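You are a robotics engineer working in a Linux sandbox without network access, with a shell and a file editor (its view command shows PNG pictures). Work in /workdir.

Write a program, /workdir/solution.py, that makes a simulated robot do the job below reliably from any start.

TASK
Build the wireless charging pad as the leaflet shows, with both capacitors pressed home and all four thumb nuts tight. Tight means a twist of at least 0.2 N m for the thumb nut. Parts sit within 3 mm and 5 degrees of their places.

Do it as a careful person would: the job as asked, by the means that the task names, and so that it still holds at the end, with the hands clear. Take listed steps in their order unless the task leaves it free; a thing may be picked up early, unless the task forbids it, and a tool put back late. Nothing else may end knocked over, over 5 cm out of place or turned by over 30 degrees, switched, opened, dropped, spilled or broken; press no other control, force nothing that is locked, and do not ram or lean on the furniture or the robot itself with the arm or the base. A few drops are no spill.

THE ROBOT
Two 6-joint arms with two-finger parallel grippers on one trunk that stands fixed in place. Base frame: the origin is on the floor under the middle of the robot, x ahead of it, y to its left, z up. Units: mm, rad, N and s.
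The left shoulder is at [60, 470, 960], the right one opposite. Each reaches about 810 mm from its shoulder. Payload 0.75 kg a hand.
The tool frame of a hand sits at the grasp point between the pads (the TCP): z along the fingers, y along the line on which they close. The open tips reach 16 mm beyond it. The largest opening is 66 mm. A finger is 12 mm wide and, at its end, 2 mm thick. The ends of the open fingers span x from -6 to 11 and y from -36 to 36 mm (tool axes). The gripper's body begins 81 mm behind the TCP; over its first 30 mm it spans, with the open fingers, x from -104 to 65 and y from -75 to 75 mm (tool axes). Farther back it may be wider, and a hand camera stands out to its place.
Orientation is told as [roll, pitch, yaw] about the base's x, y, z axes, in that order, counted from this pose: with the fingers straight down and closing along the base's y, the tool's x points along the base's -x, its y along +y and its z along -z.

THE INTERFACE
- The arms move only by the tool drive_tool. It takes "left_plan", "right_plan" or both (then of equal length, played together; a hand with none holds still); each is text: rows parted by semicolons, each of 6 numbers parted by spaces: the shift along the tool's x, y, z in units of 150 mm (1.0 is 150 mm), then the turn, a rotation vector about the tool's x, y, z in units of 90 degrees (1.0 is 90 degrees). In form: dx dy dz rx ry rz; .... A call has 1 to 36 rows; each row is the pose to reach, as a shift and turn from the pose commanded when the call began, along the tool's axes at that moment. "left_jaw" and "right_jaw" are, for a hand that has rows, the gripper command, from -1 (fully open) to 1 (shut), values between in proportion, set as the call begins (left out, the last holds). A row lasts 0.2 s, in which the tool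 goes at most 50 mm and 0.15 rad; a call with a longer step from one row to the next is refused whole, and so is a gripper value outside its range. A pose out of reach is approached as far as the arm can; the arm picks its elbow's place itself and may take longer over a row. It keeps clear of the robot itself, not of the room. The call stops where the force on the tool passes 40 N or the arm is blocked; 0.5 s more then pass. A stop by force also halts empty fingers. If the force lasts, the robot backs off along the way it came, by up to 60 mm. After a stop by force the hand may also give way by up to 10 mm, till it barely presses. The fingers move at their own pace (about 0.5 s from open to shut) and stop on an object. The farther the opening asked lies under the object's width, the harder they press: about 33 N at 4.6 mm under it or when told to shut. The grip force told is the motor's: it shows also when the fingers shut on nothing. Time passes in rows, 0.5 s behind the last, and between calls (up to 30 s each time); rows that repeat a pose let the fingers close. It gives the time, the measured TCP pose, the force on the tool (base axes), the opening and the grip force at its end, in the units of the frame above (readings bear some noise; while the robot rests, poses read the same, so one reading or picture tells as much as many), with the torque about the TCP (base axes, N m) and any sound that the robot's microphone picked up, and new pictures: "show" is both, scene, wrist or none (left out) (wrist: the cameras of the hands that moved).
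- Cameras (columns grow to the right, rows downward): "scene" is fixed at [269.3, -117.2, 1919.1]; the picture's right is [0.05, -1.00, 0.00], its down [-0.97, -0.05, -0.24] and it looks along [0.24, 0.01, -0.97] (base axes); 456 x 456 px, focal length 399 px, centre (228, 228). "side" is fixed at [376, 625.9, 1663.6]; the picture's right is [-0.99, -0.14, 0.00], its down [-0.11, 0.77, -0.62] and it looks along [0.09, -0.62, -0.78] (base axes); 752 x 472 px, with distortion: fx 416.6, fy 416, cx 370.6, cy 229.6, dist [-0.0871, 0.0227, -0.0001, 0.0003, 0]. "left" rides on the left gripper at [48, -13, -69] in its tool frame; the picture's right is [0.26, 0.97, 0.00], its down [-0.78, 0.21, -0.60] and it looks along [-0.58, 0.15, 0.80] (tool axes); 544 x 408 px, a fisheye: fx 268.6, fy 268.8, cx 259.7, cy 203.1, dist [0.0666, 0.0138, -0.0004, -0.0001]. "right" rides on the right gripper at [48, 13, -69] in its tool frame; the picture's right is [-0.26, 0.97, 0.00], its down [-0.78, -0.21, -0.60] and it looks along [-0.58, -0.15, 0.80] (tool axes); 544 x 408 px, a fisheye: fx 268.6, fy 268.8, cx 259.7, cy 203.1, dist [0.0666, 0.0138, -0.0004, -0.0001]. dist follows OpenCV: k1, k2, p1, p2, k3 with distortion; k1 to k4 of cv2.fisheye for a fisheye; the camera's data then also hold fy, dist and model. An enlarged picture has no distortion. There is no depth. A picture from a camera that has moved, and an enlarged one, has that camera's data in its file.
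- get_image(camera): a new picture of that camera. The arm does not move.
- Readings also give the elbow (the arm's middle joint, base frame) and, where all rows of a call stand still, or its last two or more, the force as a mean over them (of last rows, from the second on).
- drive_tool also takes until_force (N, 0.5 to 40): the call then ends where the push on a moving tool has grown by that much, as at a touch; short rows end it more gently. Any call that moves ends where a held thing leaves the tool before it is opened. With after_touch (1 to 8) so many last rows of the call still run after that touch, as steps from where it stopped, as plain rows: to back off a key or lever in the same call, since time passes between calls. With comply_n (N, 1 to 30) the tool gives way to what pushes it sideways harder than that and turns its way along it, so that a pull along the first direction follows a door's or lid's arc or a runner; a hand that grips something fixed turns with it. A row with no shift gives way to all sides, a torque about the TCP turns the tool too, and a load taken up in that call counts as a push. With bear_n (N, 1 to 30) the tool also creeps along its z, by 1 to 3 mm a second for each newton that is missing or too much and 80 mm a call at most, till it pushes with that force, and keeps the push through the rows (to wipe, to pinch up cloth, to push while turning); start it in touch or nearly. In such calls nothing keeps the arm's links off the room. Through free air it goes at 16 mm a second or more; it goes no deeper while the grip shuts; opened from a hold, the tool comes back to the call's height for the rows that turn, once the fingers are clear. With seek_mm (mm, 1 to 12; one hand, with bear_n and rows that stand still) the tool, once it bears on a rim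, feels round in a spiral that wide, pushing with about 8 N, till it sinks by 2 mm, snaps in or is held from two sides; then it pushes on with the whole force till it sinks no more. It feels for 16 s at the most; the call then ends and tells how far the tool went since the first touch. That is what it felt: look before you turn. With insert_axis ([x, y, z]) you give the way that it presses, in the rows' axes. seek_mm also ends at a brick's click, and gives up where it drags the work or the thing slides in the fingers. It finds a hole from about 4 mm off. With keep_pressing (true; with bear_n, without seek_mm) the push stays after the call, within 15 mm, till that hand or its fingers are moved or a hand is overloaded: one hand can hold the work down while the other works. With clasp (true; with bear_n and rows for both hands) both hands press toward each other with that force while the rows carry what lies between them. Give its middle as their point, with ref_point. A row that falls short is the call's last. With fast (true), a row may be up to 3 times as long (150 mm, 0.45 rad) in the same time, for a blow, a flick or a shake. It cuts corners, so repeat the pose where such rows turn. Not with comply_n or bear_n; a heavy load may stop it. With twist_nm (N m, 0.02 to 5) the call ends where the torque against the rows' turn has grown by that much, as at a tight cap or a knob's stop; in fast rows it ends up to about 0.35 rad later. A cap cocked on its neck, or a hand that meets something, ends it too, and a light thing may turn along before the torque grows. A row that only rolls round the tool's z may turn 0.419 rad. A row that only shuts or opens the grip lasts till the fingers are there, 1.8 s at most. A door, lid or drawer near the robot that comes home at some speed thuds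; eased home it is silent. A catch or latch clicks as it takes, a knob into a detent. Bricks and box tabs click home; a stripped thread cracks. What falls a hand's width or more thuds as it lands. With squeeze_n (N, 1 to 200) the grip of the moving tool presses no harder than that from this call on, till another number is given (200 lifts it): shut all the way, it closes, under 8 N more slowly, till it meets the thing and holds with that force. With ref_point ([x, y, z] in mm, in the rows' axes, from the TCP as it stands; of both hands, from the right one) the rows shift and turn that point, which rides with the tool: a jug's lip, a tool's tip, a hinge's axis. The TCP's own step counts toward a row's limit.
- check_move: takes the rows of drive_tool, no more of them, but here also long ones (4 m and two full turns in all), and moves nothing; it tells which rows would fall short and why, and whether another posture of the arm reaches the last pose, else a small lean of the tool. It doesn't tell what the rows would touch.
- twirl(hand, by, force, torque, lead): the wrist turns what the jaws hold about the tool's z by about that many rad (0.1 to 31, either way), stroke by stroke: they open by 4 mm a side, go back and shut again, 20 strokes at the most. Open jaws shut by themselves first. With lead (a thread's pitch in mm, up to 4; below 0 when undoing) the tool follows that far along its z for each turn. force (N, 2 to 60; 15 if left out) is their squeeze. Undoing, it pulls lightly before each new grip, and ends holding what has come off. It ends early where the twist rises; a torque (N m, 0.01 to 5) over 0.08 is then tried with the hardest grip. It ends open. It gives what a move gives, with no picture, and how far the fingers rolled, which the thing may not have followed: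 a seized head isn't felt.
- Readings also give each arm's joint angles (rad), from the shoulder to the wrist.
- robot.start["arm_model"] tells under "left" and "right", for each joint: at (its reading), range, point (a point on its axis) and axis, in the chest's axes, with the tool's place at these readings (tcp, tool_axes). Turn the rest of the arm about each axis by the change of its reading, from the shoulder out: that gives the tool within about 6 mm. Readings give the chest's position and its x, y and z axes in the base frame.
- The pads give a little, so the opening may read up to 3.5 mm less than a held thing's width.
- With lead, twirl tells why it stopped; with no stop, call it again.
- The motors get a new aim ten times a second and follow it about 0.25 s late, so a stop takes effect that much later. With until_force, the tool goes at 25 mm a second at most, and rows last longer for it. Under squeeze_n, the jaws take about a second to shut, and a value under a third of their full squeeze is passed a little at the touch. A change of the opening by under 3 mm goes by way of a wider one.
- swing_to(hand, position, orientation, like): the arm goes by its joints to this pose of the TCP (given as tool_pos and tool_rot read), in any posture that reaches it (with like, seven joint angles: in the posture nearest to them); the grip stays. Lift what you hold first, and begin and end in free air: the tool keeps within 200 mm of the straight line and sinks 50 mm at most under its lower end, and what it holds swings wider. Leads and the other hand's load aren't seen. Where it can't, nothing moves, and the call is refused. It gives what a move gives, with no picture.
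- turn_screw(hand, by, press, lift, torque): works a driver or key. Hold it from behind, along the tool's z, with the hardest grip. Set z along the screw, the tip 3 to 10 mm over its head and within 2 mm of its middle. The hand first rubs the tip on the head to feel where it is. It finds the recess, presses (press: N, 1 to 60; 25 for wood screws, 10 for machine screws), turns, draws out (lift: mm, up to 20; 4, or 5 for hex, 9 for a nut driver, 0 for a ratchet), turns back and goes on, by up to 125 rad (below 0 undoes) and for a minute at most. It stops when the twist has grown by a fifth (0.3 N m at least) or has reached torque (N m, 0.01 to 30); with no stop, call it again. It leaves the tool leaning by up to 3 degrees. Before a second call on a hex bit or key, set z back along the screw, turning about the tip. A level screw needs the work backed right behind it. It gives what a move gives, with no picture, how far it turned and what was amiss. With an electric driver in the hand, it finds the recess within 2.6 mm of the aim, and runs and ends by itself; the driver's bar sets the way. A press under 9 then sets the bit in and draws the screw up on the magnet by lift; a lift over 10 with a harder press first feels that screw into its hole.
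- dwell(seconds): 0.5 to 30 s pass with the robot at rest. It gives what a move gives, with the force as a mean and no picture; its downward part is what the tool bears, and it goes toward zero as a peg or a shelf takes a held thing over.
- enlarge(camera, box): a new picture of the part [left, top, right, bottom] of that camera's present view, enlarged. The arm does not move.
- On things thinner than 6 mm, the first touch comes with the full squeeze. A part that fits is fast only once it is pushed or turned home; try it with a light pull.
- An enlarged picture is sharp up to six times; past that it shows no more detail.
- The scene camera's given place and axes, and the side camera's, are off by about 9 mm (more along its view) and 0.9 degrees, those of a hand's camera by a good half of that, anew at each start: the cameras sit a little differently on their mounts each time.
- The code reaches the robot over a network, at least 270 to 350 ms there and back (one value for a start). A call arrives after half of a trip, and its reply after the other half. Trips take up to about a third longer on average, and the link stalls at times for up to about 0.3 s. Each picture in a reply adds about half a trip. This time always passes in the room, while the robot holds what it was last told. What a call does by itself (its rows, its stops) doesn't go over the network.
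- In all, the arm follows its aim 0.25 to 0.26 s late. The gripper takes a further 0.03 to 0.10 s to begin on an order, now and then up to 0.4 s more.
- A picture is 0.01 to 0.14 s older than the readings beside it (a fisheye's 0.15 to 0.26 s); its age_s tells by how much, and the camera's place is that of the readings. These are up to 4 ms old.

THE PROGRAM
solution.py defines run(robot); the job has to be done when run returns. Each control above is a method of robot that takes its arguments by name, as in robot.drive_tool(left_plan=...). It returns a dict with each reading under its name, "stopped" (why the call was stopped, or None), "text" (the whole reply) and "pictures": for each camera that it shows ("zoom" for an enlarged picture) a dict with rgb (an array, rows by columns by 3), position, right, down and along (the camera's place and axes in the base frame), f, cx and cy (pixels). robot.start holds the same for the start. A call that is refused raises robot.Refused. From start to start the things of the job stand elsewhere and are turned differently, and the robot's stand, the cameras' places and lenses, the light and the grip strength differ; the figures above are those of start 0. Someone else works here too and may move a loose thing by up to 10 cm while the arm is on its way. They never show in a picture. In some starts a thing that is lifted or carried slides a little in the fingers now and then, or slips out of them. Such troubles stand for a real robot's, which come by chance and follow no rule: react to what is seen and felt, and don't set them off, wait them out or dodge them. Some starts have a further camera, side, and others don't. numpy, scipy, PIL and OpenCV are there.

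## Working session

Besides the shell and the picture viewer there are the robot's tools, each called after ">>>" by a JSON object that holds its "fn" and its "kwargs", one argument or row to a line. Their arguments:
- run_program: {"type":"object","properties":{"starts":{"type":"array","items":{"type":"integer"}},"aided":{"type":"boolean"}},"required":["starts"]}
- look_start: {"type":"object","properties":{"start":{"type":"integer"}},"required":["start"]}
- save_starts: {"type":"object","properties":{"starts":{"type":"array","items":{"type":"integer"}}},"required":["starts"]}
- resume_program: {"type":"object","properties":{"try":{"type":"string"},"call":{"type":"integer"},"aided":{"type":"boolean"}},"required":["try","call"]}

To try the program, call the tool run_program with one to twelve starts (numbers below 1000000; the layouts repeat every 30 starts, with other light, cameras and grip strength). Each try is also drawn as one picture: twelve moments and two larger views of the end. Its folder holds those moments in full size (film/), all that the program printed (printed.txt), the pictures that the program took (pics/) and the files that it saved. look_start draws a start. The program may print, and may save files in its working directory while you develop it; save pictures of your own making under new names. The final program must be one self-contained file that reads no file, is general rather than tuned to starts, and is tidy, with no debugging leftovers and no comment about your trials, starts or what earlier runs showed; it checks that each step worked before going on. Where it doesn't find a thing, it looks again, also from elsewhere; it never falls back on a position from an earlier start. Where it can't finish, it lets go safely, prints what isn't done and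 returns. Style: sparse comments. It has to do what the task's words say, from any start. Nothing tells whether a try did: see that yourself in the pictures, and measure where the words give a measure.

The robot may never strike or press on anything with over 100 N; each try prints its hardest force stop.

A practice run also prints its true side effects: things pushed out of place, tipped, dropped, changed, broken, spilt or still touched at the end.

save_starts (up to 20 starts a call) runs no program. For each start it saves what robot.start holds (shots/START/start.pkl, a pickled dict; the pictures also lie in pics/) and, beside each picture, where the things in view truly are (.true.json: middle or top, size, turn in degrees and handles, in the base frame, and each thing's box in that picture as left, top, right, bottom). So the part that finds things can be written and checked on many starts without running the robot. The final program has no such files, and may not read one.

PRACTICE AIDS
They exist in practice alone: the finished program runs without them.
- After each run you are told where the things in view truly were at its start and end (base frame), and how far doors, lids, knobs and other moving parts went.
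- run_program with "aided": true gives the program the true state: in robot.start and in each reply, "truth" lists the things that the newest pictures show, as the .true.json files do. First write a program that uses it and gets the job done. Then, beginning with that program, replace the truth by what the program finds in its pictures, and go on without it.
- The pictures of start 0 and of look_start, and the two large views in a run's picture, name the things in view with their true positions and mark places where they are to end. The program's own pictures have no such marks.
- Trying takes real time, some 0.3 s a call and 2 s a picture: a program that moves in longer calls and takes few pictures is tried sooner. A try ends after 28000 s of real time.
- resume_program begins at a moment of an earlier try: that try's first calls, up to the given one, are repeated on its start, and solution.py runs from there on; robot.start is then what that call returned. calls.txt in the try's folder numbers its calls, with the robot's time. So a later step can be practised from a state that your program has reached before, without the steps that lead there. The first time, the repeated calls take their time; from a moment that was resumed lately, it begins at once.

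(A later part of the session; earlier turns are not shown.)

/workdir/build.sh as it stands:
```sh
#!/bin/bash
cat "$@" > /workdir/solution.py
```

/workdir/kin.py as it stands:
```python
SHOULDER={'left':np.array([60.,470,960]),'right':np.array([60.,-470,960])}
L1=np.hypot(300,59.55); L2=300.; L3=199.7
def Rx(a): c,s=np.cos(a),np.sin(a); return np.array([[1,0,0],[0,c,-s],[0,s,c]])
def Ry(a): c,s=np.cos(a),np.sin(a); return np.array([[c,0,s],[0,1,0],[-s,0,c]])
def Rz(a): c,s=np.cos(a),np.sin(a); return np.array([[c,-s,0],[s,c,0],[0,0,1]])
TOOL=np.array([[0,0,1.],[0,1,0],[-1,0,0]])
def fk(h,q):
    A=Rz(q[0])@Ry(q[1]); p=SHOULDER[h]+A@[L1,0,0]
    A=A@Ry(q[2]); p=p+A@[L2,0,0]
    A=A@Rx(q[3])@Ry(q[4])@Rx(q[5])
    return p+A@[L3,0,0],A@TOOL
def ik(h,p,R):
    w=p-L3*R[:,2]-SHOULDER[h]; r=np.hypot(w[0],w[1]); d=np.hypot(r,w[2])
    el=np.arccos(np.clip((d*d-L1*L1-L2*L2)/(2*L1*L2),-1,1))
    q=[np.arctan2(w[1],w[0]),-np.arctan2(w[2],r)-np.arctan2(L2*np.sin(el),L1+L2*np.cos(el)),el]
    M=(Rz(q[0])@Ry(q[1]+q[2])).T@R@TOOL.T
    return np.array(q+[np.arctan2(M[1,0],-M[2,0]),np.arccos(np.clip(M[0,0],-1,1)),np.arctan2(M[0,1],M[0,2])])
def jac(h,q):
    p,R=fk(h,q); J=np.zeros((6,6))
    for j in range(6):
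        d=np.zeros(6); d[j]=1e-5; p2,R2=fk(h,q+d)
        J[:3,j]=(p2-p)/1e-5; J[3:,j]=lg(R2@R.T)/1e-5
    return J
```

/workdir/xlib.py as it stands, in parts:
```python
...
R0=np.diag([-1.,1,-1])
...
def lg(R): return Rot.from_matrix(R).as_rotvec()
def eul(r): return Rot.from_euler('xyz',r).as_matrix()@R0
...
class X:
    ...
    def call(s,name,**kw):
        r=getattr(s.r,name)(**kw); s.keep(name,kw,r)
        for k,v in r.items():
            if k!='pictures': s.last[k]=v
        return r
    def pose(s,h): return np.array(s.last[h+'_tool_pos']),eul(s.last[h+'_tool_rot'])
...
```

```bash
cd /workdir; cat > t.py <<'E'
exec(open('xlib.py').read());exec(open('kin.py').read())
for h in ('left','right'):
  for k,name in enumerate(['radial','tang','z','rx','ry','rz']):
    for s in (1,2):
        rec=pickle.load(open(f'runs/005_start{s}/rec.pkl','rb'))
        out=[]
        for r in rec[:58]:
            p,R=fk(h,r[h][1]); p0,R_=fk(h,r[h][0]); A=Rz(r[h][0][0]).T
            out.append(np.r_[A@(p-p0),A@lg(R@R_.T)*1e3][k])
        print(h[0],'%6s'%name,' '.join(('%4.1f' if k<2 else '%4.0f' if k>2 else '%4.1f')%(v+(13 if k==2 else 0)) for v in out[2:44]))
E
python3 t.py
```

```text
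l radial -2.6 -3.6 -3.9 -5.3 -5.3 -5.9 -5.8 -5.5 -5.5 -4.8 -4.5 -3.4 -1.8 -1.7 -1.6 -1.1 -1.4 -1.6 -2.7 -2.6 -2.8 -2.9 -3.3 -3.5 -3.9 -3.6 -3.5 -2.6 -2.7 -2.6 -6.1 -5.2 -4.8 -4.3 -4.2 -2.4 -2.9 -3.1 -3.5 -3.7 -3.9 -5.7
l radial -2.1 -2.0 -4.4 -4.9 -5.8 -5.4 -5.5 -5.6 -5.9 -5.4 -4.5 -3.0 -1.7 -1.7 -1.4 -2.4 -2.3 -2.8 -2.6 -2.4 -2.8 -2.7 -2.8 -2.4 -2.5 -2.5 -2.5 -2.3 -2.8 -3.0 -6.0 -5.4 -5.0 -4.8 -4.7 -2.3 -3.1 -3.3 -2.7 -3.0 -3.2 -5.9
l   tang -1.9 -3.6 -3.3 -2.7 -2.7 -2.7 -3.5 -2.9 -4.0 -3.4 -1.2  0.1  1.2  2.8  3.4  2.5  3.4  3.7  3.9  3.3  3.3  3.4  3.6  3.6  3.7  3.4  3.4  3.6  3.8  2.6 -2.6 -2.4 -2.2 -2.3 -2.1  2.0  1.4  1.3  2.2  1.9  1.8 -2.2
l   tang -2.0 -3.1 -2.7 -2.2 -2.6 -2.5 -2.3 -3.2 -2.7 -2.6 -0.7  0.3  1.2  2.2  2.8  2.7  2.1  3.0  2.3  2.9  2.3  1.9  3.0  3.2  2.8  2.9  2.4  3.2  2.8  1.7 -0.9 -1.2 -1.0 -1.0 -1.0  1.7  1.2  1.1  1.7  1.7  1.5 -1.4
l      z  7.2  5.7  5.9  3.9  4.5  4.6  4.5  4.7  4.5  4.7  4.7  4.8  4.6  4.4  3.0  2.5  1.6  1.2 -2.7 -2.7 -2.6 -4.4 -4.6 -3.8 -4.4 -4.4 -4.5 -4.6 -5.0 -4.7  0.6  3.9  4.1  4.2  4.3 -2.6 -3.2 -3.1 -3.7 -3.7 -3.4  4.7
l      z  7.3  6.8  5.2  5.4  3.9  4.6  4.3  4.5  4.3  4.1  4.1  4.2  3.9  3.6  2.5 -0.1 -0.3 -3.7 -3.7 -3.8 -4.5 -4.0 -4.0 -3.8 -4.0 -3.8 -3.5 -3.3 -3.2 -3.6  2.8  3.8  4.0  4.0  4.0 -2.9 -3.6 -3.5 -2.9 -2.9 -2.8  4.2
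l     rx    1   -3   -3   -0   -4   -4   -8    1   -3   -3    0   -1   -1    3    2    3    4    3    2    5    4    1    5    2    5   -2    2    1    0    3   -3   -5   -5   -5   -5    4    1    1    0   -1   -1   -6
l     rx   -1   -4   -0   -4   -4   -7   -1   -3   -7   -3    0    0   -1    2    3    3    7    9   -0    4    7    1    5    9    1    5   -1    3    7    0   -3   -5   -5   -5   -5    3    1    1    4    4    4   -3
l     ry   14   18   15   28   25   30   23   25   22   23   25   25   20   23   23   24   28   31   33   37   39   36   38   37   39   37   39   36   38   40   30   22   20   20   20   33   35   35   37   37   37   24
l     ry   15   11   23   21   23   21   26   24   22   26   27   25   21   25   25   29   31   33   33   35   40   33   35   37   39   41   34   36   36   38   26   25   23   23   23   37   37   37   33   33   33   21
l     rz    2    4   -3    1    4   -5   -2   -2    1    4    1    0   -2   -3    4    1   -2    3    3   -2   -3    3    0   -0   -3    3   -0   -2    2   -1    0    6    6    6    6   -3   -3   -3   -4   -2   -2    4
l     rz    5    1    0    6   -0    4    4   -3    1    1   -2   -3   -0    1   -2    2   -1   -3   -0   -2   -5   -2   -2   -5   -0   -3    1   -2   -5    5    4    6    6    6    6   -5   -5   -5   -1   -1   -1    4
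r radial -1.9 -2.3 -4.0 -4.9 -4.7 -4.4 -4.7 -5.0 -5.5 -5.1 -4.5 -3.9 -2.8 -2.4 -3.0 -2.6 -2.6 -2.9 -3.4 -3.0 -3.4 -3.3 -3.4 -3.0 -2.5 -2.5 -2.8 -3.2 -3.3 -3.0 -5.3 -5.7 -5.4 -5.2 -5.0 -4.0 -4.5 -4.7 -3.4 -3.4 -3.5 -5.3
r radial -1.7 -2.4 -4.3 -4.9 -5.9 -6.4 -5.6 -6.2 -6.2 -5.5 -5.0 -4.0 -2.2 -1.8 -2.0 -2.0 -2.0 -1.5 -1.7 -2.1 -2.6 -2.5 -2.8 -2.6 -2.2 -2.4 -1.8 -2.2 -3.4 -2.4 -6.2 -6.1 -5.8 -5.7 -5.4 -1.7 -2.0 -2.2 -2.6 -3.0 -3.2 -6.6
r   tang  0.1 -1.5 -1.9 -1.6 -2.5 -2.9 -3.6 -3.1 -3.3 -3.0 -1.1  0.6  2.1  2.0  1.8  2.1  2.9  2.7  2.2  1.9  1.9  2.6  2.3  2.2  3.2  1.8  2.5  2.6  3.1  1.7 -2.0 -2.1 -1.9 -1.8 -1.5  1.2  0.5  0.4  1.8  1.6  1.5 -2.2
r   tang  0.1 -2.0 -1.8 -3.5 -2.8 -2.7 -2.6 -2.7 -3.3 -3.1 -1.2  0.2  1.7  3.2  2.4  3.1  2.2  3.0  2.9  2.7  2.7  2.6  2.1  2.4  2.7  3.1  3.4  3.5  2.2  2.4 -2.8 -2.9 -2.6 -2.5 -2.5  2.5  2.3  2.2  2.4  2.0  1.9 -2.3
r      z  8.0  7.8  6.7  6.0  5.9  5.4  5.4  6.4  5.0  5.0  5.1  5.2  4.9  4.3  3.0  3.0  3.0  0.7  0.3  0.3 -1.1 -0.9 -0.8 -0.4 -0.4 -0.1 -0.1 -0.3 -0.2 -0.3  6.2  5.7  5.8  5.9  5.9 -0.0 -0.2 -0.1 -0.1  0.0  0.1  6.0
r      z  9.0  8.9  7.8  6.2  5.6  4.9  5.1  5.5  4.8  5.0  5.3  5.5  5.6  5.6  4.2  3.2  2.2  2.4  1.5  1.0 -0.1 -0.1 -0.1 -0.2 -0.2  0.2 -0.8 -0.3  0.3 -0.1  4.8  4.8  5.0  5.1  5.2  1.3  1.2  1.2 -0.2  0.3  0.4  5.6
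r     rx   -2   -4   -2   -1   -2   -1   -5   -3   -3   -5   -2    1    4   -1    3   -3    1    4   -2    3   -1    1    5    1    5   -0    3   -2    1   -2   -4   -5   -3   -3   -3    1   -1   -1    0    0    0   -4
r     rx   -2   -6   -1   -5   -6   -6   -7   -5   -5   -6   -2   -1    2    6   -3    1    1    4   -1    3   -0    3   -2    1   -1    3   -1    3    2   -2   -3   -0   -0   -0    2    3    3    3    2    0    0   -3
r     ry   12    9   16   17   21   21   19   21   20   19   22   23   21   23   25   29   30   30   33   33   35   38   38   39   30   30   32   32   33   33   19   17   17   17   17   36   37   37   32   32   32   17
r     ry   12   10   17   20   23   23   23   25   20   24   27   25   20   23   25   26   28   28   31   35   32   31   33   33   28   34   29   31   30   28   23   20   20   19   19   32   32   32   32   31   31   22
r     rz   -4   -1    1    4   -3   -2    3   -3   -2    5    2   -2   -4   -0   -3   -1   -2    4    4   -2   -0   -4   -3    4    1    1   -2    1   -2   -3    0    7    7    7    7   -5   -4   -4   -3   -1   -1    0
r     rz    5    4    3    2   -3   -2   -1    1    3   -2   -5   -4   -1   -0    2   -1   -1   -5    1   -2   -2   -4    4   -1   -0   -3    3   -1   -0    1    3    1    1    1    2    1    1    1   -1    0   -1    0
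```

```bash
cd /workdir; df -h /workdir | tail -1; cat > e3.py <<'E'
def run(robot):
    x=X(robot); rng=np.random.default_rng(int(abs(robot.start['left_tool_pos'][0])*10)); rec=[]
    H=['left','right']; cmd={}; Q={}
    def send(qs,hold=0):
        kw={}; n=1
        for h in H:
            p,R=fk(h,qs[h]); p0,R_=cmd[h]
            n=max(n,int(np.linalg.norm(p-p0)/35)+2,int(np.abs(qs[h]-Q[h]).sum()/.13)+1)
        n=min(n,36-hold)
        for h in H:
            p0,R_=cmd[h]; rows=[]
            for i in range(n+hold):
                p,R=fk(h,Q[h]+(qs[h]-Q[h])*min(1,(i+1)/n))
                rows.append(np.r_[R_.T@(p-p0)/150,lg(R_.T@R)/(np.pi/2)])
            kw[h+'_plan']='; '.join(' '.join('%.6f'%v for v in row) for row in rows); cmd[h]=(p,R); Q[h]=qs[h].copy()
        r=x.call('drive_tool',**kw)
        if r['stopped']: print('STOP',r['stopped'])
        rec.append({h:(qs[h].copy(),ik(h,*x.pose(h)),r[h+'_wrist_force'],r[h+'_moment']) for h in H})
    try:
        for h,p in (('left',[400,200,950]),('right',[400,-200,950])):
            r=x.call('swing_to',hand=h,position=p,orientation=[0,0,0])
            cmd[h]=(np.array(p,float),eul([0,0,0])); Q[h]=ik(h,*cmd[h])
        for i in range(30):
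            qs={}
            for h in H:
                sg=1 if h=='left' else -1
                while 1:
                    psi=-sg*rng.uniform(0.0,0.55); r=rng.uniform(280,720); z=rng.uniform(850,930)
                    R=Rz(psi)@Ry(-rng.uniform(-.2,.6))@Rx(rng.normal()*.15)@Rz(rng.uniform(-1.5,1.5))@R0
                    p=np.array([60+r*np.cos(psi),sg*470+r*np.sin(psi),z]); q=ik(h,p,R)
                    if p[0]<690 and q[2]>(.25 if i%2 else .15) and (i%2 or q[2]<.7) and abs(p[1])>150 and q[4]>.4 and q[4]<2: break
                qs[h]=q
            s=rng.choice([-1,1],6)*.05
            send({h:qs[h]+s for h in H}); send(qs); send({h:qs[h]-s for h in H}); send(qs)
    finally:
        pickle.dump(rec,open('rec.pkl','wb'))
E
./build.sh xlib.py kin.py e3.py
```

```text
/dev/vda        252G  1.6G   80G   2% /
```

>>> {"fn": "run_program", "kwargs": {
  "starts": [0,4,26]
}}

```text
start 0: the program ran to its end; ended at 350 s after 122 calls; force stops 0; side effects: none; picture: runs/006_start0/film.png
truly, at the start (base frame, mm): pad base middle [600.0, -60.0, 774.0], turned -90.0 degrees; ferrite bar middle [557.0, 282.0, 751.0], turned 179.0 degrees; ferrite bar middle [474.0, 133.0, 751.0], turned 28.0 degrees; ferrite bar middle [730.0, 383.0, 746.0], turned -82.0 degrees; ferrite bar middle [401.0, 302.0, 746.0], turned -122.0 degrees; ferrite bar middle [573.0, 381.0, 746.0], turned 62.0 degrees; ferrite bar middle [411.0, -14.0, 746.0], turned 66.0 degrees; copper coil middle [637.0, 164.0, 757.0], turned -4.0 degrees; clear cover middle [641.0, -325.0, 770.0], turned -90.0 degrees; spacer middle [433.0, -94.0, 760.0], turned 159.0 degrees; spacer middle [501.0, -393.0, 765.0], turned -157.0 degrees; spacer middle [548.0, -177.0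, 760.0], turned 69.0 degrees; spacer middle [533.0, -525.0, 760.0], turned -164.0 degrees; film capacitor middle [493.0, 328.0, 764.0], turned -77.0 degrees; film capacitor middle [648.0, 379.0, 758.0], turned -49.0 degrees; thumb nut middle [527.0, -272.0, 752.0], turned 39.0 degrees
truly, at the end (base frame, mm): pad base middle [600.0, -60.0, 774.0], turned -90.0 degrees; ferrite bar middle [557.0, 282.0, 751.0], turned 179.0 degrees; ferrite bar middle [474.0, 133.0, 751.0], turned 28.0 degrees; ferrite bar middle [730.0, 383.0, 746.0], turned -82.0 degrees; ferrite bar middle [401.0, 302.0, 746.0], turned -122.0 degrees; ferrite bar middle [573.0, 381.0, 746.0], turned 62.0 degrees; ferrite bar middle [411.0, -14.0, 746.0], turned 66.0 degrees; copper coil middle [637.0, 164.0, 757.0], turned -4.0 degrees; clear cover middle [641.0, -325.0, 770.0], turned -90.0 degrees; spacer middle [433.0, -94.0, 760.0], turned 159.0 degrees; spacer middle [501.0, -393.0, 765.0], turned -157.0 degrees; spacer middle [548.0, -177.0, 760.0], turned 69.0 degrees; spacer middle [533.0, -525.0, 760.0], turned -164.0 degrees; film capacitor middle [493.0, 328.0, 764.0], turned -77.0 degrees; film capacitor middle [648.0, 379.0, 758.0], turned -49.0 degrees; thumb nut middle [527.0, -272.0, 752.0], turned 39.0 degrees

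start 4: the program ran to its end; ended at 344 s after 122 calls; force stops 0; side effects: none; picture: runs/006_start4/film.png
truly, at the start (base frame, mm): pad base middle [589.0, 78.0, 774.0], turned -88.0 degrees; ferrite bar middle [489.0, 391.0, 751.0], turned 140.0 degrees; ferrite bar middle [704.0, 513.0, 746.0], turned -1.0 degrees; ferrite bar middle [573.0, 538.0, 746.0], turned -68.0 degrees; ferrite bar middle [420.0, 85.0, 746.0], turned 118.0 degrees; ferrite bar middle [476.0, 254.0, 751.0], turned -81.0 degrees; ferrite bar middle [432.0, 178.0, 746.0], turned -152.0 degrees; copper coil middle [631.0, 310.0, 757.0], turned -90.0 degrees; clear cover middle [641.0, -175.0, 770.0], turned -90.0 degrees; spacer middle [422.0, -194.0, 760.0], turned -52.0 degrees; spacer middle [503.0, -234.0, 765.0], turned -102.0 degrees; spacer middle [419.0, -107.0, 760.0], turned 158.0 degrees; spacer middle [396.0, -154.0, 760.0], turned 65.0 degrees; film capacitor middle [470.0, 533.0, 758.0], turned -17.0 degrees; film capacitor middle [568.0, 436.0, 763.0], turned -113.0 degrees; thumb nut middle [424.0, -339.0, 747.0], turned 62.0 degrees
truly, at the end (base frame, mm): pad base middle [589.0, 78.0, 774.0], turned -88.0 degrees; ferrite bar middle [489.0, 391.0, 751.0], turned 140.0 degrees; ferrite bar middle [704.0, 513.0, 746.0], turned -1.0 degrees; ferrite bar middle [573.0, 538.0, 746.0], turned -68.0 degrees; ferrite bar middle [420.0, 85.0, 746.0], turned 118.0 degrees; ferrite bar middle [476.0, 254.0, 751.0], turned -81.0 degrees; ferrite bar middle [432.0, 178.0, 746.0], turned -152.0 degrees; copper coil middle [631.0, 310.0, 757.0], turned -90.0 degrees; clear cover middle [641.0, -175.0, 770.0], turned -90.0 degrees; spacer middle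 [422.0, -194.0, 760.0], turned -52.0 degrees; spacer middle [503.0, -234.0, 765.0], turned -102.0 degrees; spacer middle [419.0, -107.0, 760.0], turned 158.0 degrees; spacer middle [396.0, -154.0, 760.0], turned 65.0 degrees; film capacitor middle [470.0, 533.0, 758.0], turned -17.0 degrees; film capacitor middle [568.0, 436.0, 763.0], turned -113.0 degrees; thumb nut middle [424.0, -339.0, 747.0], turned 62.0 degrees

start 26: the program ran to its end; ended at 340 s after 122 calls; force stops 0; side effects: none; picture: runs/006_start26/film.png
truly, at the start (base frame, mm): pad base middle [599.0, 79.0, 774.0], turned -86.0 degrees; ferrite bar middle [462.0, 419.0, 751.0], turned -169.0 degrees; ferrite bar middle [764.0, 531.0, 746.0], turned 70.0 degrees; ferrite bar middle [526.0, 599.0, 746.0], turned -20.0 degrees; ferrite bar middle [545.0, 425.0, 751.0], turned 162.0 degrees; ferrite bar middle [597.0, 555.0, 746.0], turned -154.0 degrees; ferrite bar middle [497.0, 310.0, 751.0], turned -157.0 degrees; copper coil middle [631.0, 310.0, 757.0], turned -90.0 degrees; clear cover middle [641.0, -175.0, 770.0], turned -90.0 degrees; spacer middle [570.0, -350.0, 760.0], turned -78.0 degrees; spacer middle [458.0, -187.0, 765.0], turned -49.0 degrees; spacer middle [530.0, -102.0, 765.0], turned -123.0 degrees; spacer middle [455.0, -297.0, 765.0], turned 138.0 degrees; film capacitor middle [687.0, 532.0, 758.0], turned -137.0 degrees; film capacitor middle [660.0, 442.0, 759.0], turned 55.0 degrees; thumb nut middle [415.0, 98.0, 747.0], turned 167.0 degrees
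truly, at the end (base frame, mm): pad base middle [599.0, 79.0, 774.0], turned -86.0 degrees; ferrite bar middle [462.0, 419.0, 751.0], turned -169.0 degrees; ferrite bar middle [764.0, 531.0, 746.0], turned 70.0 degrees; ferrite bar middle [526.0, 599.0, 746.0], turned -20.0 degrees; ferrite bar middle [545.0, 425.0, 751.0], turned 162.0 degrees; ferrite bar middle [597.0, 555.0, 746.0], turned -154.0 degrees; ferrite bar middle [497.0, 310.0, 751.0], turned -157.0 degrees; copper coil middle [631.0, 310.0, 757.0], turned -90.0 degrees; clear cover middle [641.0, -175.0, 770.0], turned -90.0 degrees; spacer middle [570.0, -350.0, 760.0], turned -78.0 degrees; spacer middle [458.0, -187.0, 765.0], turned -49.0 degrees; spacer middle [530.0, -102.0, 765.0], turned -123.0 degrees; spacer middle [455.0, -297.0, 765.0], turned 138.0 degrees; film capacitor middle [687.0, 532.0, 758.0], turned -137.0 degrees; film capacitor middle [660.0, 442.0, 759.0], turned 55.0 degrees; thumb nut middle [415.0, 98.0, 747.0], turned 167.0 degrees
```

```bash
cd /workdir; cat > t.py <<'E'
exec(open('xlib.py').read());exec(open('kin.py').read())
import glob
np.set_printoptions(precision=1,suppress=True,linewidth=250)
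def feats(h,q):
    # gravity torque of unit masses at elbow, wrist, tcp
    J=jac(h,q); xe=L1*np.cos(q[1]); xw=L2*np.cos(q[1]+q[2])
    p,R=fk(h,q); ax=J[3:].T; g=np.array([0,0,-1.])
    hand=np.array([a@np.cross(R[:,2],g) for a in ax]); side=np.array([a@np.cross(R[:,0],g) for a in ax])
    return xe/300,xw/300,hand,side
ALL={j:[] for j in range(6)}
for d in sorted(glob.glob('runs/006*')):
  rec=pickle.load(open(d+'/rec.pkl','rb'))
  for h in ('left','right'):
    line=[]
    for j in range(6):
        A=[];C=[];W=[]
        for i in range(0,len(rec)-3,4):
            u=rec[i+1][h][0]; e1=rec[i+1][h][1]-u; e2=rec[i+3][h][1]-u; s=np.sign(rec[i][h][0]-u)
            xe,xw,hand,side=feats(h,u)
            A.append([1,xe,xw,hand[j],side[j]]); C.append((e1+e2)[j]/2*1e3); W.append(((e1-e2)*s)[j]/2*1e3)
            ALL[j].append(A[-1]+[C[-1],W[-1],u[2]])
        line.append('c%5.1f w%5.1f'%(np.mean(C),np.mean(W)))
    print(d[-7:],h[0],' | '.join(line))
for j in range(6):
    D=np.array(ALL[j]); m=D[:,7]>.35
    for k in (5,6):
        A=D[:,:5]; co=np.linalg.lstsq(A[m],D[m,k],rcond=1e-3)[0]; r=D[:,k]-A@co
        print(j,'cw'[k-5],co,'sd %.1f  near-straight mean %.1f sd %.1f'%(r[m].std(),r[~m].mean(),r[~m].std()))
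D=np.array(ALL[2]); o=np.argsort(D[:,7])[:20]; print(D[o][:,[7,5,6]].T*[[100],[1],[1]])
E
python3 t.py
```

```text
_start0 l c -0.6 w  2.7 | c 21.6 w 13.1 | c 12.4 w  7.1 | c  0.1 w  3.3 | c -1.2 w  1.2 | c -0.4 w  6.2
_start0 r c -0.8 w  3.4 | c 21.2 w 12.3 | c 11.5 w 10.2 | c -0.1 w  2.1 | c -0.5 w  1.5 | c -1.4 w  3.9
start26 l c  0.9 w  2.9 | c 19.9 w 14.4 | c 10.3 w  7.8 | c -0.2 w  2.6 | c  1.4 w  2.8 | c  0.8 w  5.0
start26 r c  0.0 w  3.7 | c 22.0 w 14.2 | c  9.9 w  6.7 | c  0.1 w  3.3 | c  0.8 w  1.8 | c  0.2 w  5.5
_start4 l c -0.8 w  2.7 | c 21.4 w 13.6 | c  9.2 w  5.7 | c  1.2 w  2.6 | c  0.8 w  2.3 | c -1.2 w  5.7
_start4 r c  0.1 w  4.6 | c 19.6 w 13.4 | c 11.3 w  6.2 | c  0.0 w  2.2 | c -0.8 w  2.8 | c -0.0 w  4.5
0 c [ 1.   1.1 -2.2 -0.   0. ] sd 1.6  near-straight mean -0.3 sd 1.5
0 w [ 4.4 -4.2  1.9 -0.  -0. ] sd 1.7  near-straight mean 0.6 sd 1.2
1 c [-9.  14.1 19.8  2.7 -2. ] sd 3.6  near-straight mean -3.8 sd 7.6
1 w [-3.5  4.8 14.3  2.9  0. ] sd 3.6  near-straight mean -1.6 sd 5.6
2 c [11.4  2.7 -2.2  2.3  2. ] sd 6.3  near-straight mean 5.7 sd 15.5
2 w [ 18.8   0.9 -10.2  -4.2   2.6] sd 6.6  near-straight mean -4.4 sd 12.8
3 c [-0.9 -0.6  1.5  6.8 -0.2] sd 2.0  near-straight mean 0.1 sd 1.3
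3 w [10.   1.  -8.4 -1.3 -0.4] sd 2.0  near-straight mean -1.2 sd 1.3
4 c [-5.3 -2.   6.8  2.7 -0.4] sd 3.8  near-straight mean -3.4 sd 8.5
4 w [ 9.6  1.2 -9.1  3.2  0.5] sd 4.0  near-straight mean 0.7 sd 6.6
5 c [ 3.1  2.1 -5.3 -0.  -0.6] sd 2.8  near-straight mean 0.3 sd 2.3
5 w [ 2.1  0.9  2.7  0.  -1.6] sd 2.8  near-straight mean -1.0 sd 2.6
[[ 17.   19.7  22.3  24.4  25.5  27.2  29.6  30.1  30.6  30.7  31.8  33.1  33.3  33.9  34.5  36.9  38.4  38.5  39.3  40.1]
 [ -1.1  38.5  36.2  10.7 -10.4   6.8  14.2  25.5  41.5  26.5  -0.3  12.6  24.5  22.3  -1.1  -3.   16.    7.   -0.9  16.9]
 [ -6.8  21.6  -0.6  -0.   17.6 -18.1   9.6   5.  -17.4  -6.8 -12.2   0.5  27.5  15.4   7.2 -26.6  19.2   9.5   3.3  21.1]]
```

```bash
cd /workdir; cat > t.py <<'E'
exec(open('xlib.py').read());exec(open('kin.py').read())
np.set_printoptions(precision=2,suppress=True,linewidth=250)
L=pickle.load(open('runs/004_start1/log.pkl','rb'))
ref=None
for e in L:
    r=e['r']
    if 'left' in r.get('pictures',{}) and 'left_tool_pos' in r:
        P=r['pictures']['left']; C=np.array([P['right'],P['down'],P['along']]).T
        R=eul(r['left_tool_rot']); M=R.T@C
        if ref is None: ref=M; print(M)
        print(lg(M@ref.T)*1e3, R.T@(P['position']-r['left_tool_pos']))
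import glob
for s in range(0,30,3):
    d=pickle.load(open(f'shots/{s}/start.pkl','rb'))
    o=[]
    for h in ('left','right'):
        P=d['pictures'][h]; C=np.array([P['right'],P['down'],P['along']]).T; R=eul(d[h+'_tool_rot'])
        o+=[R.T@(P['position']-d[h+'_tool_pos']),(R.T@C)[:,2],np.array([P['f'],P['cx'],P['cy']]),np.array(P['dist'])]
    print(*o)
E
python3 t.py
```

```text
[[ 0.26 -0.78 -0.58]
 [ 0.97  0.21  0.15]
 [ 0.   -0.6   0.8 ]]
[ 0.  0. -0.] [ 47.92 -12.75 -70.63]
[-1.01  0.69  0.15] [ 47.57 -12.75 -70.54]
[-0.76  0.76 -0.23] [ 47.3  -12.42 -70.35]
[-1.79  0.27  0.69] [ 46.99 -12.9  -70.59]
[0.22 0.49 0.39] [ 47.31 -12.63 -70.68]
[-0.92  0.96  1.09] [ 47.23 -12.76 -70.37]
[-1.55  0.25  1.62] [ 47.48 -12.5  -70.22]
[-2.56  1.29  0.44] [ 47.93 -12.14 -70.52]
[-2.11  2.96  2.27] [ 48.27 -12.3  -70.55]
[-1.28  0.72  0.14] [ 47.34 -12.62 -70.67]
[ 0.32 -0.03  1.22] [ 47.44 -13.06 -70.25]
[-0.61 -1.14  0.15] [ 47.43 -12.88 -70.76]
[-1.22 -0.18  1.56] [ 47.47 -13.06 -70.18]
[ 47.8  -12.34 -70.91] [-0.58  0.15  0.8 ] [268.6 259.7 203.1] [ 0.07  0.01 -0.   -0.  ] [ 47.13  12.46 -68.89] [-0.58 -0.15  0.8 ] [268.6 259.7 203.1] [ 0.07  0.01 -0.   -0.  ]
[ 48.32 -12.79 -70.89] [-0.58  0.15  0.8 ] [268.6 259.7 203.1] [ 0.07  0.01 -0.   -0.  ] [ 48.04  13.13 -68.43] [-0.58 -0.15  0.8 ] [268.6 259.7 203.1] [ 0.07  0.01 -0.   -0.  ]
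[ 48.08 -12.93 -70.86] [-0.58  0.15  0.8 ] [268.6 259.7 203.1] [ 0.07  0.01 -0.   -0.  ] [ 47.84  13.15 -68.56] [-0.58 -0.15  0.8 ] [268.6 259.7 203.1] [ 0.07  0.01 -0.   -0.  ]
[ 47.07 -12.87 -69.53] [-0.58  0.15  0.8 ] [268.6 259.7 203.1] [ 0.07  0.01 -0.   -0.  ] [ 48.08  12.83 -69.08] [-0.58 -0.15  0.8 ] [268.6 259.7 203.1] [ 0.07  0.01 -0.   -0.  ]
[ 47.34 -12.8  -70.82] [-0.58  0.15  0.8 ] [268.6 259.7 203.1] [ 0.07  0.01 -0.   -0.  ] [ 47.64  11.92 -68.84] [-0.58 -0.16  0.8 ] [268.6 259.7 203.1] [ 0.07  0.01 -0.   -0.  ]
[ 47.7  -12.36 -70.77] [-0.58  0.15  0.8 ] [268.6 259.7 203.1] [ 0.07  0.01 -0.   -0.  ] [ 47.63  12.18 -68.92] [-0.58 -0.15  0.8 ] [268.6 259.7 203.1] [ 0.07  0.01 -0.   -0.  ]
[ 47.74 -12.88 -70.28] [-0.58  0.15  0.8 ] [268.6 259.7 203.1] [ 0.07  0.01 -0.   -0.  ] [ 47.91  12.35 -69.22] [-0.58 -0.15  0.8 ] [268.6 259.7 203.1] [ 0.07  0.01 -0.   -0.  ]
[ 47.64 -13.35 -71.02] [-0.58  0.15  0.8 ] [268.6 259.7 203.1] [ 0.07  0.01 -0.   -0.  ] [ 48.63  12.64 -69.14] [-0.58 -0.15  0.8 ] [268.6 259.7 203.1] [ 0.07  0.01 -0.   -0.  ]
[ 47.29 -12.84 -70.63] [-0.58  0.15  0.8 ] [268.6 259.7 203.1] [ 0.07  0.01 -0.   -0.  ] [ 47.99  12.17 -69.01] [-0.58 -0.15  0.8 ] [268.6 259.7 203.1] [ 0.07  0.01 -0.   -0.  ]
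[ 47.92 -12.3  -70.48] [-0.58  0.15  0.8 ] [268.6 259.7 203.1] [ 0.07  0.01 -0.   -0.  ] [ 47.43  12.44 -68.95] [-0.58 -0.15  0.8 ] [268.6 259.7 203.1] [ 0.07  0.01 -0.   -0.  ]
```

```bash
cd /workdir; cat > t.py <<'E'
exec(open('xlib.py').read());exec(open('kin.py').read())
import glob
np.set_printoptions(precision=2,suppress=True,linewidth=250)
def design(h,u,s):
    J=jac(h,u); p,R=fk(h,u); ax=J[3:].T; g=np.array([0,0,-1.])
    hand=np.array([a@np.cross(R[:,2],g) for a in ax])
    xe=np.cos(u[1]); xw=np.cos(u[1]+u[2]); I=np.eye(6)
    g1=I[1]*(xe*1.0+xw*0.65+hand[1]*.2)
    cols=[I[1]*xe,I[1]*xw,I[1]*hand[1],I[2]*xw,I[2]*hand[2],I[3]*hand[3]+I[4]*hand[4],I[1],I[2]]+[I[j]*s[j] for j in range(6)]+[g1*s[1],I[2]*(xw+.3*hand[2])*s[2]]
    return J@np.array(cols).T/1e3
Wt=np.array([1,1,1,150,150,150.])
AA=[];BB=[];Q2=[]
for d in sorted(glob.glob('runs/006*')):
  rec=pickle.load(open(d+'/rec.pkl','rb'))
  for h in ('left','right'):
    A=[];B=[]
    for i in range(0,len(rec)-1,2):
        u=rec[i+1][h][0]; s=np.sign(rec[i][h][0]-u); p,R=fk(h,rec[i+1][h][1]); p0,R_=fk(h,u)
        T=np.kron(np.eye(2),Rz(u[0]).T)
        A.append(Wt[:,None]*(T@design(h,u,s))); B.append(Wt*(T@np.r_[p-p0,lg(R@R_.T)])); Q2.append(u[2])
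    AA+=A;BB+=B
    A=np.vstack(A);B=np.concatenate(B); co=np.linalg.lstsq(A,B,rcond=None)[0]
    print(co,(B-A@co).reshape(-1,6).std(0))
A=np.vstack(AA);B=np.concatenate(BB);Q2=np.array(Q2)
for use in (list(range(16)),[0,1,2,3,4,5,8,9,10,11,12,13],[0,1,2,3,4,5,8,9,10,11,12,13,14,15]):
    co=np.linalg.lstsq(A[:,use],B,rcond=None)[0]; r=(B-A[:,use]@co).reshape(-1,6)
    print(co); 
    for a,b in((0,.3),(.3,.5),(.5,.8),(.8,3)): m=(Q2>a)&(Q2<b); print('  ',a,m.sum(),r[m].mean(0),r[m].std(0))
E
python3 t.py
```

```text
[15.31 18.15  6.64 11.18 -3.49  8.84 -8.01  1.59  2.86  5.36 17.4   2.28  2.62  6.55  5.69 -9.47] [1.04 1.1  1.32 0.34 0.61 0.39]
[15.77 10.66  2.51 16.91  2.57  6.42 -0.21 -4.71  3.13  5.46 15.47  1.66  2.58  4.29  5.09 -7.09] [1.09 0.99 1.23 0.31 0.54 0.38]
[19.13  1.69  0.49 14.44  1.58  5.66  3.9  -1.56  2.37  4.44 12.56  1.45  1.2   5.2   6.74 -5.81] [0.72 0.8  0.9  0.37 0.38 0.41]
[16.84  7.09  2.21 11.38  1.4   7.64  1.89 -0.09  3.56  3.8   9.72  1.73  1.9   5.28  6.7  -2.15] [0.77 0.72 1.02 0.38 0.46 0.39]
[19.15  0.71  2.73 13.8  -0.32  8.09  6.69 -2.4   2.46  3.14  8.51  2.4   0.89  5.75  7.64 -1.83] [0.99 1.07 0.92 0.32 0.36 0.42]
[ 13.47  16.     5.03  11.29  -3.75   7.39  -4.47   0.22   3.97   4.51  18.23   1.94   0.54   4.69   6.15 -10.83] [1.25 1.26 1.67 0.25 0.58 0.37]
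[16.51  9.48  2.97 12.86  0.09  7.18 -0.36 -0.89  3.04  4.66 13.84  1.95  1.51  5.33  6.21 -6.44]
   0 14 [ 0.02 -0.38 -0.    0.07 -0.32 -0.11] [1.29 0.92 2.26 0.17 0.73 0.4 ]
   0.3 74 [-0.22 -0.06  0.07 -0.03 -0.14  0.02] [1.14 1.2  1.89 0.34 0.69 0.38]
   0.5 110 [-0.07 -0.1  -0.04 -0.   -0.07  0.03] [1.06 1.04 1.13 0.34 0.48 0.35]
   0.8 162 [ 0.03 -0.05 -0.03  0.02 -0.08  0.03] [0.96 1.08 0.91 0.35 0.38 0.47]
[16.83  8.86  3.08 11.91 -0.19  7.32  3.03 13.51  7.48  1.95  1.49  5.31]
   0 14 [ 0.01 -0.38  0.01  0.07 -0.32 -0.11] [1.32 0.92 2.1  0.17 0.73 0.39]
   0.3 74 [-0.24 -0.06  0.07 -0.04 -0.14  0.02] [1.17 1.2  1.89 0.34 0.68 0.38]
   0.5 110 [-0.08 -0.1  -0.05 -0.   -0.07  0.03] [1.07 1.03 1.3  0.34 0.53 0.35]
   0.8 162 [ 0.04 -0.05 -0.03  0.02 -0.09  0.03] [0.97 1.08 1.41 0.35 0.58 0.47]
[16.83  8.86  3.08 11.91 -0.19  7.32  3.04  4.66 13.84  1.95  1.51  5.33  6.21 -6.44]
   0 14 [ 0.01 -0.38  0.01  0.07 -0.32 -0.11] [1.28 0.92 2.26 0.17 0.73 0.4 ]
   0.3 74 [-0.24 -0.06  0.07 -0.04 -0.14  0.02] [1.14 1.2  1.88 0.34 0.69 0.38]
   0.5 110 [-0.08 -0.1  -0.05 -0.   -0.07  0.03] [1.06 1.04 1.14 0.34 0.48 0.35]
   0.8 162 [ 0.04 -0.05 -0.03  0.02 -0.09  0.03] [0.96 1.08 0.91 0.35 0.38 0.47]
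```

```bash
cd /workdir; mkdir -p src; cat > src/10_arm.py <<'E'
"""Builds the wireless charging pad. Units: mm, rad, N."""
import itertools

import cv2
import numpy as np
from scipy import ndimage
from scipy.optimize import least_squares
from scipy.spatial.transform import Rotation

PI = np.pi
DEG = PI / 180
UP = np.array([0., 0., 1.])
BENCH = 740.


class Trouble(Exception):
    """A step did not work out."""


# ---------------------------------------------------------------- rigid motions

def rot_x(a):
    c, s = np.cos(a), np.sin(a)
    return np.array([[1, 0, 0], [0, c, -s], [0, s, c]])


def rot_y(a):
    c, s = np.cos(a), np.sin(a)
    return np.array([[c, 0, s], [0, 1, 0], [-s, 0, c]])


def rot_z(a):
    c, s = np.cos(a), np.sin(a)
    return np.array([[c, -s, 0], [s, c, 0], [0, 0, 1]])


def rot_exp(v):
    return cv2.Rodrigues(np.array(v, float))[0]


def rot_log(R):
    return Rotation.from_matrix(R[:3, :3]).as_rotvec()


def pose(p=(0, 0, 0), R=None):
    T = np.eye(4)
    T[:3, 3] = p
    if R is not None:
        T[:3, :3] = R
    return T


def flat(x, y, z, yaw=0.):
    return pose((x, y, z), rot_z(yaw))


def inv(T):
    return pose(-T[:3, :3].T @ T[:3, 3], T[:3, :3].T)


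def apply(T, P):
    return np.asarray(P, float) @ T[:3, :3].T + T[:3, 3]


def shifted(T, d):
    return pose(T[:3, 3] + d, T[:3, :3])


def raised(T, dz):
    return shifted(T, UP * dz)


def yaw_of(T):
    return np.arctan2(T[1, 0], T[0, 0])


def tilt_of(T):
    return np.arccos(np.clip(T[2, 2], -1, 1))


def wrap(a, period=2 * PI):
    return (a + period / 2) % period - period / 2


def norm(v):
    return float(np.linalg.norm(v))


def unit(v):
    return v / np.maximum(np.linalg.norm(v, axis=-1, keepdims=True), 1e-9)


def gap(A, B):
    return norm(A[:2, 3] - B[:2, 3])


# ---------------------------------------------------------------- arm kinematics

SHOULDER = {'left': np.array([60., 470., 960.]), 'right': np.array([60., -470., 960.])}
UPPER, FORE, HAND = 305.85, 300., 199.7
DOWN = np.diag([-1., 1., -1.])
FLANGE = np.array([[0., 0., 1.], [0., 1., 0.], [-1., 0., 0.]])
STIFFNESS = np.array([30., 100., 82., 11., 30., 10.]) * 1000


def chain(side, q):
    """The tool's pose, and a point on each joint's axis with that axis."""
    A0 = rot_z(q[0])
    A1 = A0 @ rot_y(q[1])
    A2 = A1 @ rot_y(q[2])
    A3 = A2 @ rot_x(q[3])
    A4 = A3 @ rot_y(q[4])
    s = SHOULDER[side]
    e = s + UPPER * A1[:, 0]
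    w = e + FORE * A2[:, 0]
    T = pose(w + HAND * A4[:, 0], A4 @ rot_x(q[5]) @ FLANGE)
    return T, np.array([s, s, e, w, w, w]), np.array([UP, A0[:, 1], A0[:, 1], A2[:, 0], A3[:, 1], A4[:, 0]])


def fk(side, q):
    return chain(side, q)[0]


def jacobian(side, q):
    T, points, axes = chain(side, q)
    return np.vstack([np.cross(axes, T[:3, 3] - points).T, axes.T])


def ik(side, T):
    w = T[:3, 3] - HAND * T[:3, 2] - SHOULDER[side]
    r = np.hypot(w[0], w[1])
    bend = np.arccos(np.clip((w @ w - UPPER ** 2 - FORE ** 2) / (2 * UPPER * FORE), -1, 1))
    waist = np.arctan2(w[1], w[0])
    lift = -np.arctan2(w[2], r) - np.arctan2(FORE * np.sin(bend), UPPER + FORE * np.cos(bend))
    M = (rot_z(waist) @ rot_y(lift + bend)).T @ T[:3, :3] @ FLANGE.T
    return np.array([waist, lift, bend, np.arctan2(M[1, 0], -M[2, 0]),
                     np.arccos(np.clip(M[0, 0], -1, 1)), np.arctan2(M[0, 1], M[0, 2])])


def tool_at(p, yaw=0., lean=0., cant=0.):
    """Fingers down, turned by yaw; lean swings the tips away from the camera's side, cant along the jaws."""
    return pose(p, rot_z(yaw) @ rot_y(-lean) @ rot_x(cant) @ DOWN)


def weight_on(side, q):
    """The arm's own weight as each joint bears it, in rough proportion."""
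    T, _, axes = chain(side, q)
    hand = axes @ np.cross(T[:3, 2], -UP)
    a, b = np.cos(q[1]), np.cos(q[1] + q[2])
    return np.array([0, .65 * a + .34 * b + .12 * hand[1], b, hand[3], hand[4], 0])


def between(side, A, B):
    """A straight way from A to B on which the wrist rolls within its range."""
    def split(T):
        q = ik(side, T)
        M = rot_z(-q[0]) @ T[:3, :3] @ DOWN
        axis = np.cross(UP, M[:, 2])
        swing = unit(axis) * tilt_of(M)
        roll = yaw_of(rot_exp(-swing) @ M)
        roll += 2 * PI * np.round((-q[5] - roll) / (2 * PI))
        return np.r_[T[:3, 3], swing, q[0], roll]

    a, b = split(A), split(B)

    def at(t):
        v = a + (b - a) * t
        return pose(v[:3], rot_z(v[6]) @ rot_exp(v[3:6]) @ rot_z(v[7]) @ DOWN)

    turn = np.hypot(abs(b[6] + b[7] - a[6] - a[7]), norm(b[3:6] - a[3:6]) + abs(b[6] - a[6]) * max(norm(a[3:6]), norm(b[3:6])))
    return at, norm(b[:3] - a[:3]), turn


def paced(length, turn, step, ease=True):
    """Shares of a way at which its rows lie; the last ones are short."""
    size = max(length, turn * step / .125, 1e-6)
    steps, last = [], 2.5 if ease else step
    while sum(steps) < size:
        steps.append(min(last, step))
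        last *= 2.2
    if ease and len(steps) > 4:
        steps.append(steps[-1] / 3)
    return np.cumsum(steps[::-1]) / sum(steps)


class Arm:
    """One soft arm. Its aims are set off by each joint's sag and friction, so that it stops where it is meant to."""

    SAG = np.array([0, 26., 11.9, 7.3, 7.3, 0]) / 1000
    PLAY = np.array([4.2, 13., 8.5, 2.4, 2., 4.8]) / 1000
    STILL = np.array([.5, .6, .8, 1.2, 1.5, 2.]) / 1000

    def __init__(self, robot, side):
        self.robot, self.side = robot, side
        self.offset = np.zeros(6)
        self.flex = np.zeros(6)
        self.trim = np.zeros((2, 6))
        self.load = 0.
        self.jaw = 66.
        self.picture = None
        self.mount = None
        self.note(robot.start)
        self.aim = self.read.copy()
        self.synced = False

    def note(self, reply):
        side = self.side
        self.reply = reply
        turn = Rotation.from_euler('xyz', reply[side + '_tool_rot']).as_matrix()
        self.read = pose(reply[side + '_tool_pos'], turn @ DOWN)
        self.force = np.array(reply[side + '_wrist_force'], float)
        self.moment = np.array(reply[side + '_moment'], float)
        self.width = float(reply[side + '_gripper_width'])
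        self.picture = (reply.get('pictures') or {}).get(side)
        if self.picture is not None:
            if self.mount is None:
                self.mount = inv(self.read) @ camera_pose(self.picture)
            self.read = camera_pose(self.picture) @ inv(self.mount)
        self.q = ik(side, self.read)

    def bend(self, q):
        return self.offset + self.flex * weight_on(self.side, q)

    def true_pose(self, q):
        return fk(self.side, q + self.bend(q))

    @property
    def tool(self):
        return self.true_pose(self.q)

    def joints_for(self, T):
        q = ik(self.side, T)
        return q - self.bend(q - self.bend(q))

    def aim_for(self, q, way, push=None):
        force = -UP * self.load - (0 if push is None else push)
        sag = self.SAG * weight_on(self.side, q) + jacobian(self.side, q)[:3].T @ force / STIFFNESS
        trim = self.trim.mean(0) + way * (self.trim[0] - self.trim[1]) / 2
        return q - sag + way * self.PLAY + trim

    def aims_along(self, poses, push=None):
        q = [self.q] + [self.joints_for(T) for T in poses]
        way, turned, aims = np.zeros(6), self.q.copy(), []
        for k in range(1, len(q)):
            moved = np.abs(q[k] - turned) > self.STILL
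            way = np.where(moved, np.sign(q[k] - turned), way)
            turned = np.where(moved, q[k], turned)
            aims.append(fk(self.side, self.aim_for(q[k], way, push)))
        self.way, self.goal = way, q[-1]
        return aims

    def rows_for(self, aims):
        rows = []
        for T in aims:
            D = inv(self.aim) @ T
            rows.append(' '.join('%.6f' % v for v in np.r_[D[:3, 3] / 150, rot_log(D) / (PI / 2)]))
        return '; '.join(rows)

    def learn(self):
        goal = fk(self.side, self.goal)
        miss = np.r_[goal[:3, 3] - self.read[:3, 3], .3 * rot_log(goal @ inv(self.read))]
        short = np.clip(np.linalg.solve(jacobian(self.side, self.q), miss), -.02, .02)
        self.trim += np.array([self.way > 0, self.way < 0]) * .45 * short + (self.way != 0) * .2 * short
        self.trim -= .1 * (self.trim - self.trim.mean(0))

    def sync(self):
        """Makes the commanded pose a known one. Needs free air."""
        T = fk(self.side, self.aim_for(self.q, np.zeros(6)))
        turn = Rotation.from_matrix(T[:3, :3] @ DOWN).as_euler('xyz')
        self.note(self.robot.swing_to(hand=self.side, position=T[:3, 3].tolist(), orientation=turn.tolist()))
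        self.aim, self.synced = T, True

    def drive(self, aims, jaw=None, look=False, **options):
        aims = close_steps(self.aim, aims)
        for k in range(0, len(aims), 36):
            part = aims[k:k + 36]
            call = {self.side + '_plan': self.rows_for(part), **options}
            if jaw is not None:
                call[self.side + '_jaw'] = float(np.clip(1 - jaw / 33, -1, 1))
                self.jaw = jaw
            if look and k + 36 >= len(aims):
                call['show'] = 'wrist'
            self.note(self.robot.drive_tool(**call))
            self.aim = part[-1]
            if self.reply['stopped']:
                self.aim, self.synced = fk(self.side, self.aim_for(self.q, np.zeros(6))), False
                break
        return self.reply['stopped']

    def way_through(self, goals, step):
        poses, start = [], self.tool
        for k, goal in enumerate(goals):
            at, length, turn = between(self.side, start, goal)
            poses += [at(t) for t in paced(length, turn, step, k == len(goals) - 1)]
            start = goal
        return poses

    def move(self, *goals, step=36., free=True, hold=0, **options):
        aims = self.aims_along(self.way_through(goals, step))
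        stopped = self.drive(aims + aims[-1:] * hold, **options)
        if free and not stopped:
            self.learn()
        return stopped

    def settle(self, goal, tolerance=.7, tries=5, **options):
        for _ in range(tries):
            now = self.tool
            turn = norm(rot_log(goal @ inv(now)))
            if norm(goal[:3, 3] - now[:3, 3]) < tolerance and turn < .012:
                return True
            self.move(goal if turn > .007 else pose(goal[:3, 3], now[:3, :3]), **options)
        return False


def close_steps(start, aims):
    """Splits rows that are longer than a row may be."""
    out = []
    for T in aims:
        d, w = T[:3, 3] - start[:3, 3], rot_log(T @ inv(start))
        n = int(max(norm(d) / 49, norm(w) / .147)) + 1
        out += [pose(start[:3, 3] + d * k / n, rot_exp(w * k / n) @ start[:3, :3]) for k in range(1, n)] + [T]
        start = T
    return out


def camera_pose(picture):
    axes = np.array([picture['right'], picture['down'], picture['along']], float).T
    return pose(picture['position'], Rotation.from_matrix(axes).as_matrix())
E
cat > src/dev.py <<'E'
import pickle, time, sys, os
np.set_printoptions(precision=2, suppress=True, linewidth=200)


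class Spy:
    """Development wrapper: logs each call with its reply, pictures apart."""
    def __init__(self, robot):
        self.r = robot; self.start = robot.start; self.Refused = robot.Refused; self.n = 0
        self.f = open('log.pkl', 'wb'); self.keep('start', {}, robot.start); self.t0 = time.time(); self.tag = None
    def keep(self, name, kw, r):
        r = dict(r); P = {}
        for k, p in (r.get('pictures') or {}).items():
            P[k] = dict(p); P[k]['rgb'] = cv2.imencode('.jpg', p['rgb'][:, :, ::-1], [1, 97, cv2.IMWRITE_JPEG_SAMPLING_FACTOR, cv2.IMWRITE_JPEG_SAMPLING_FACTOR_444])[1]
        r['pictures'] = P
        pickle.dump(dict(n=self.n, name=name, kw=kw, r=r, tag=getattr(self, 'tag', None)), self.f); self.f.flush()
    def __getattr__(self, name):
        def call(**kw):
            r = getattr(self.r, name)(**kw); self.n += 1; self.keep(name, kw, r); return r
        return call


def load_log(path):
    out = []
    with open(path, 'rb') as f:
        while True:
            try: e = pickle.load(f)
            except Exception: return out
            out.append(e)


def pic_of(e, k):
    p = dict(e['r']['pictures'][k]); p['rgb'] = cv2.imdecode(p['rgb'], 1)[:, :, ::-1].copy(); return p
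E
cat > e4.py <<'E'
def run(robot):
    robot=Spy(robot); truth=robot.start['truth']
    A={s:Arm(robot,s) for s in SHOULDER}
    for a in A.values(): a.sync()
    def go(a,T,tag=None,n=4,**kw):
        robot.tag=tag; errs=[]
        a.move(T); errs.append(a.tool[:3,3]-T[:3,3])
        for i in range(n):
            if norm(errs[-1])<.6: break
            a.settle(T,.6,1); errs.append(a.tool[:3,3]-T[:3,3])
        print(robot.n,a.side[0],tag,np.round([norm(e) for e in errs],1),'q2 %.2f'%a.q[2])
    def view(a,c,yaw,lean,dist,tag,box=70):
        T=tool_at((0,0,0),yaw,lean); C=T@a.mount
        T=shifted(T,np.array(c)-apply(C,unit(np.array([0,-.38,1]))*dist))
        go(a,T,tag)
        r=robot.get_image(camera=a.side)
        robot.enlarge(camera=a.side,box=[260-box,max(0,105-box),260+box,max(0,105-box)+2*box])
    L,R=A['left'],A['right']
    g=lambda n:[t for t in truth if t['name']==n]
    R.move(tool_at((330,-450,1000)))
    b=g('pad base')[0]; B=flat(*b['centre'][:2],740,(b['yaw']+90)*DEG)
    for t in g('film capacitor'):
        for yaw,lean in ((-1.5,0),(0,.3),(1.2,0)):
            view(L,t['centre'],yaw,lean,150,'cap')
    c=g('copper coil')[0]['centre']
    view(L,np.add(c,[-16,0,0]),-.5,.2,190,'coil',110); view(L,np.add(c,[70,0,0]),-.5,.4,150,'tab'); view(L,np.add(c,[-16,0,0]),-.9,.2,140,'hub')
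    for p,yaw,lean in (((-20,0,10),-.8,.3),((-92,76,35),-.8,.2),((52,76,35),-.8,.3),((75,0,15),-.6,.5),((96,55,10),-.6,.5),((-60,0,10),-.8,.2)):
        view(L,apply(B,p),yaw,lean,165,'base',80)
    L.move(raised(L.tool,60),tool_at((330,400,1000)))
    for t in g('spacer')[:2]+g('thumb nut'):
        view(R,t['centre'],.7,.25,135,t['name'],55)
    c=g('clear cover')[0]['centre']
    view(R,c,.4,.3,200,'cover',110); view(R,c,.4,.4,130,'handle'); view(R,np.add(c,[-72,-76,0]),.4,.3,130,'hole')
    for p,yaw,lean in (((-20,0,10),.8,.3),((-92,-76,35),.8,.2),((52,-76,35),.8,.4),((75,0,15),.6,.55),((96,-55,10),.6,.55)):
        view(R,apply(B,p),yaw,lean,170,'base',80)
    R.move(raised(R.tool,60),tool_at((420,-150,950),.5))
    for a in (R,L):
      if a is L:
        R.move(tool_at((330,-450,1000))); L.move(tool_at((420,130,950),-.5))
      for w in (66,50,35,20,10,0):
        robot.tag='jaw'; a.move(a.tool,jaw=w,hold=4,look=True)
E
./build.sh src/10_arm.py src/dev.py e4.py
```

```text
(no output)
```

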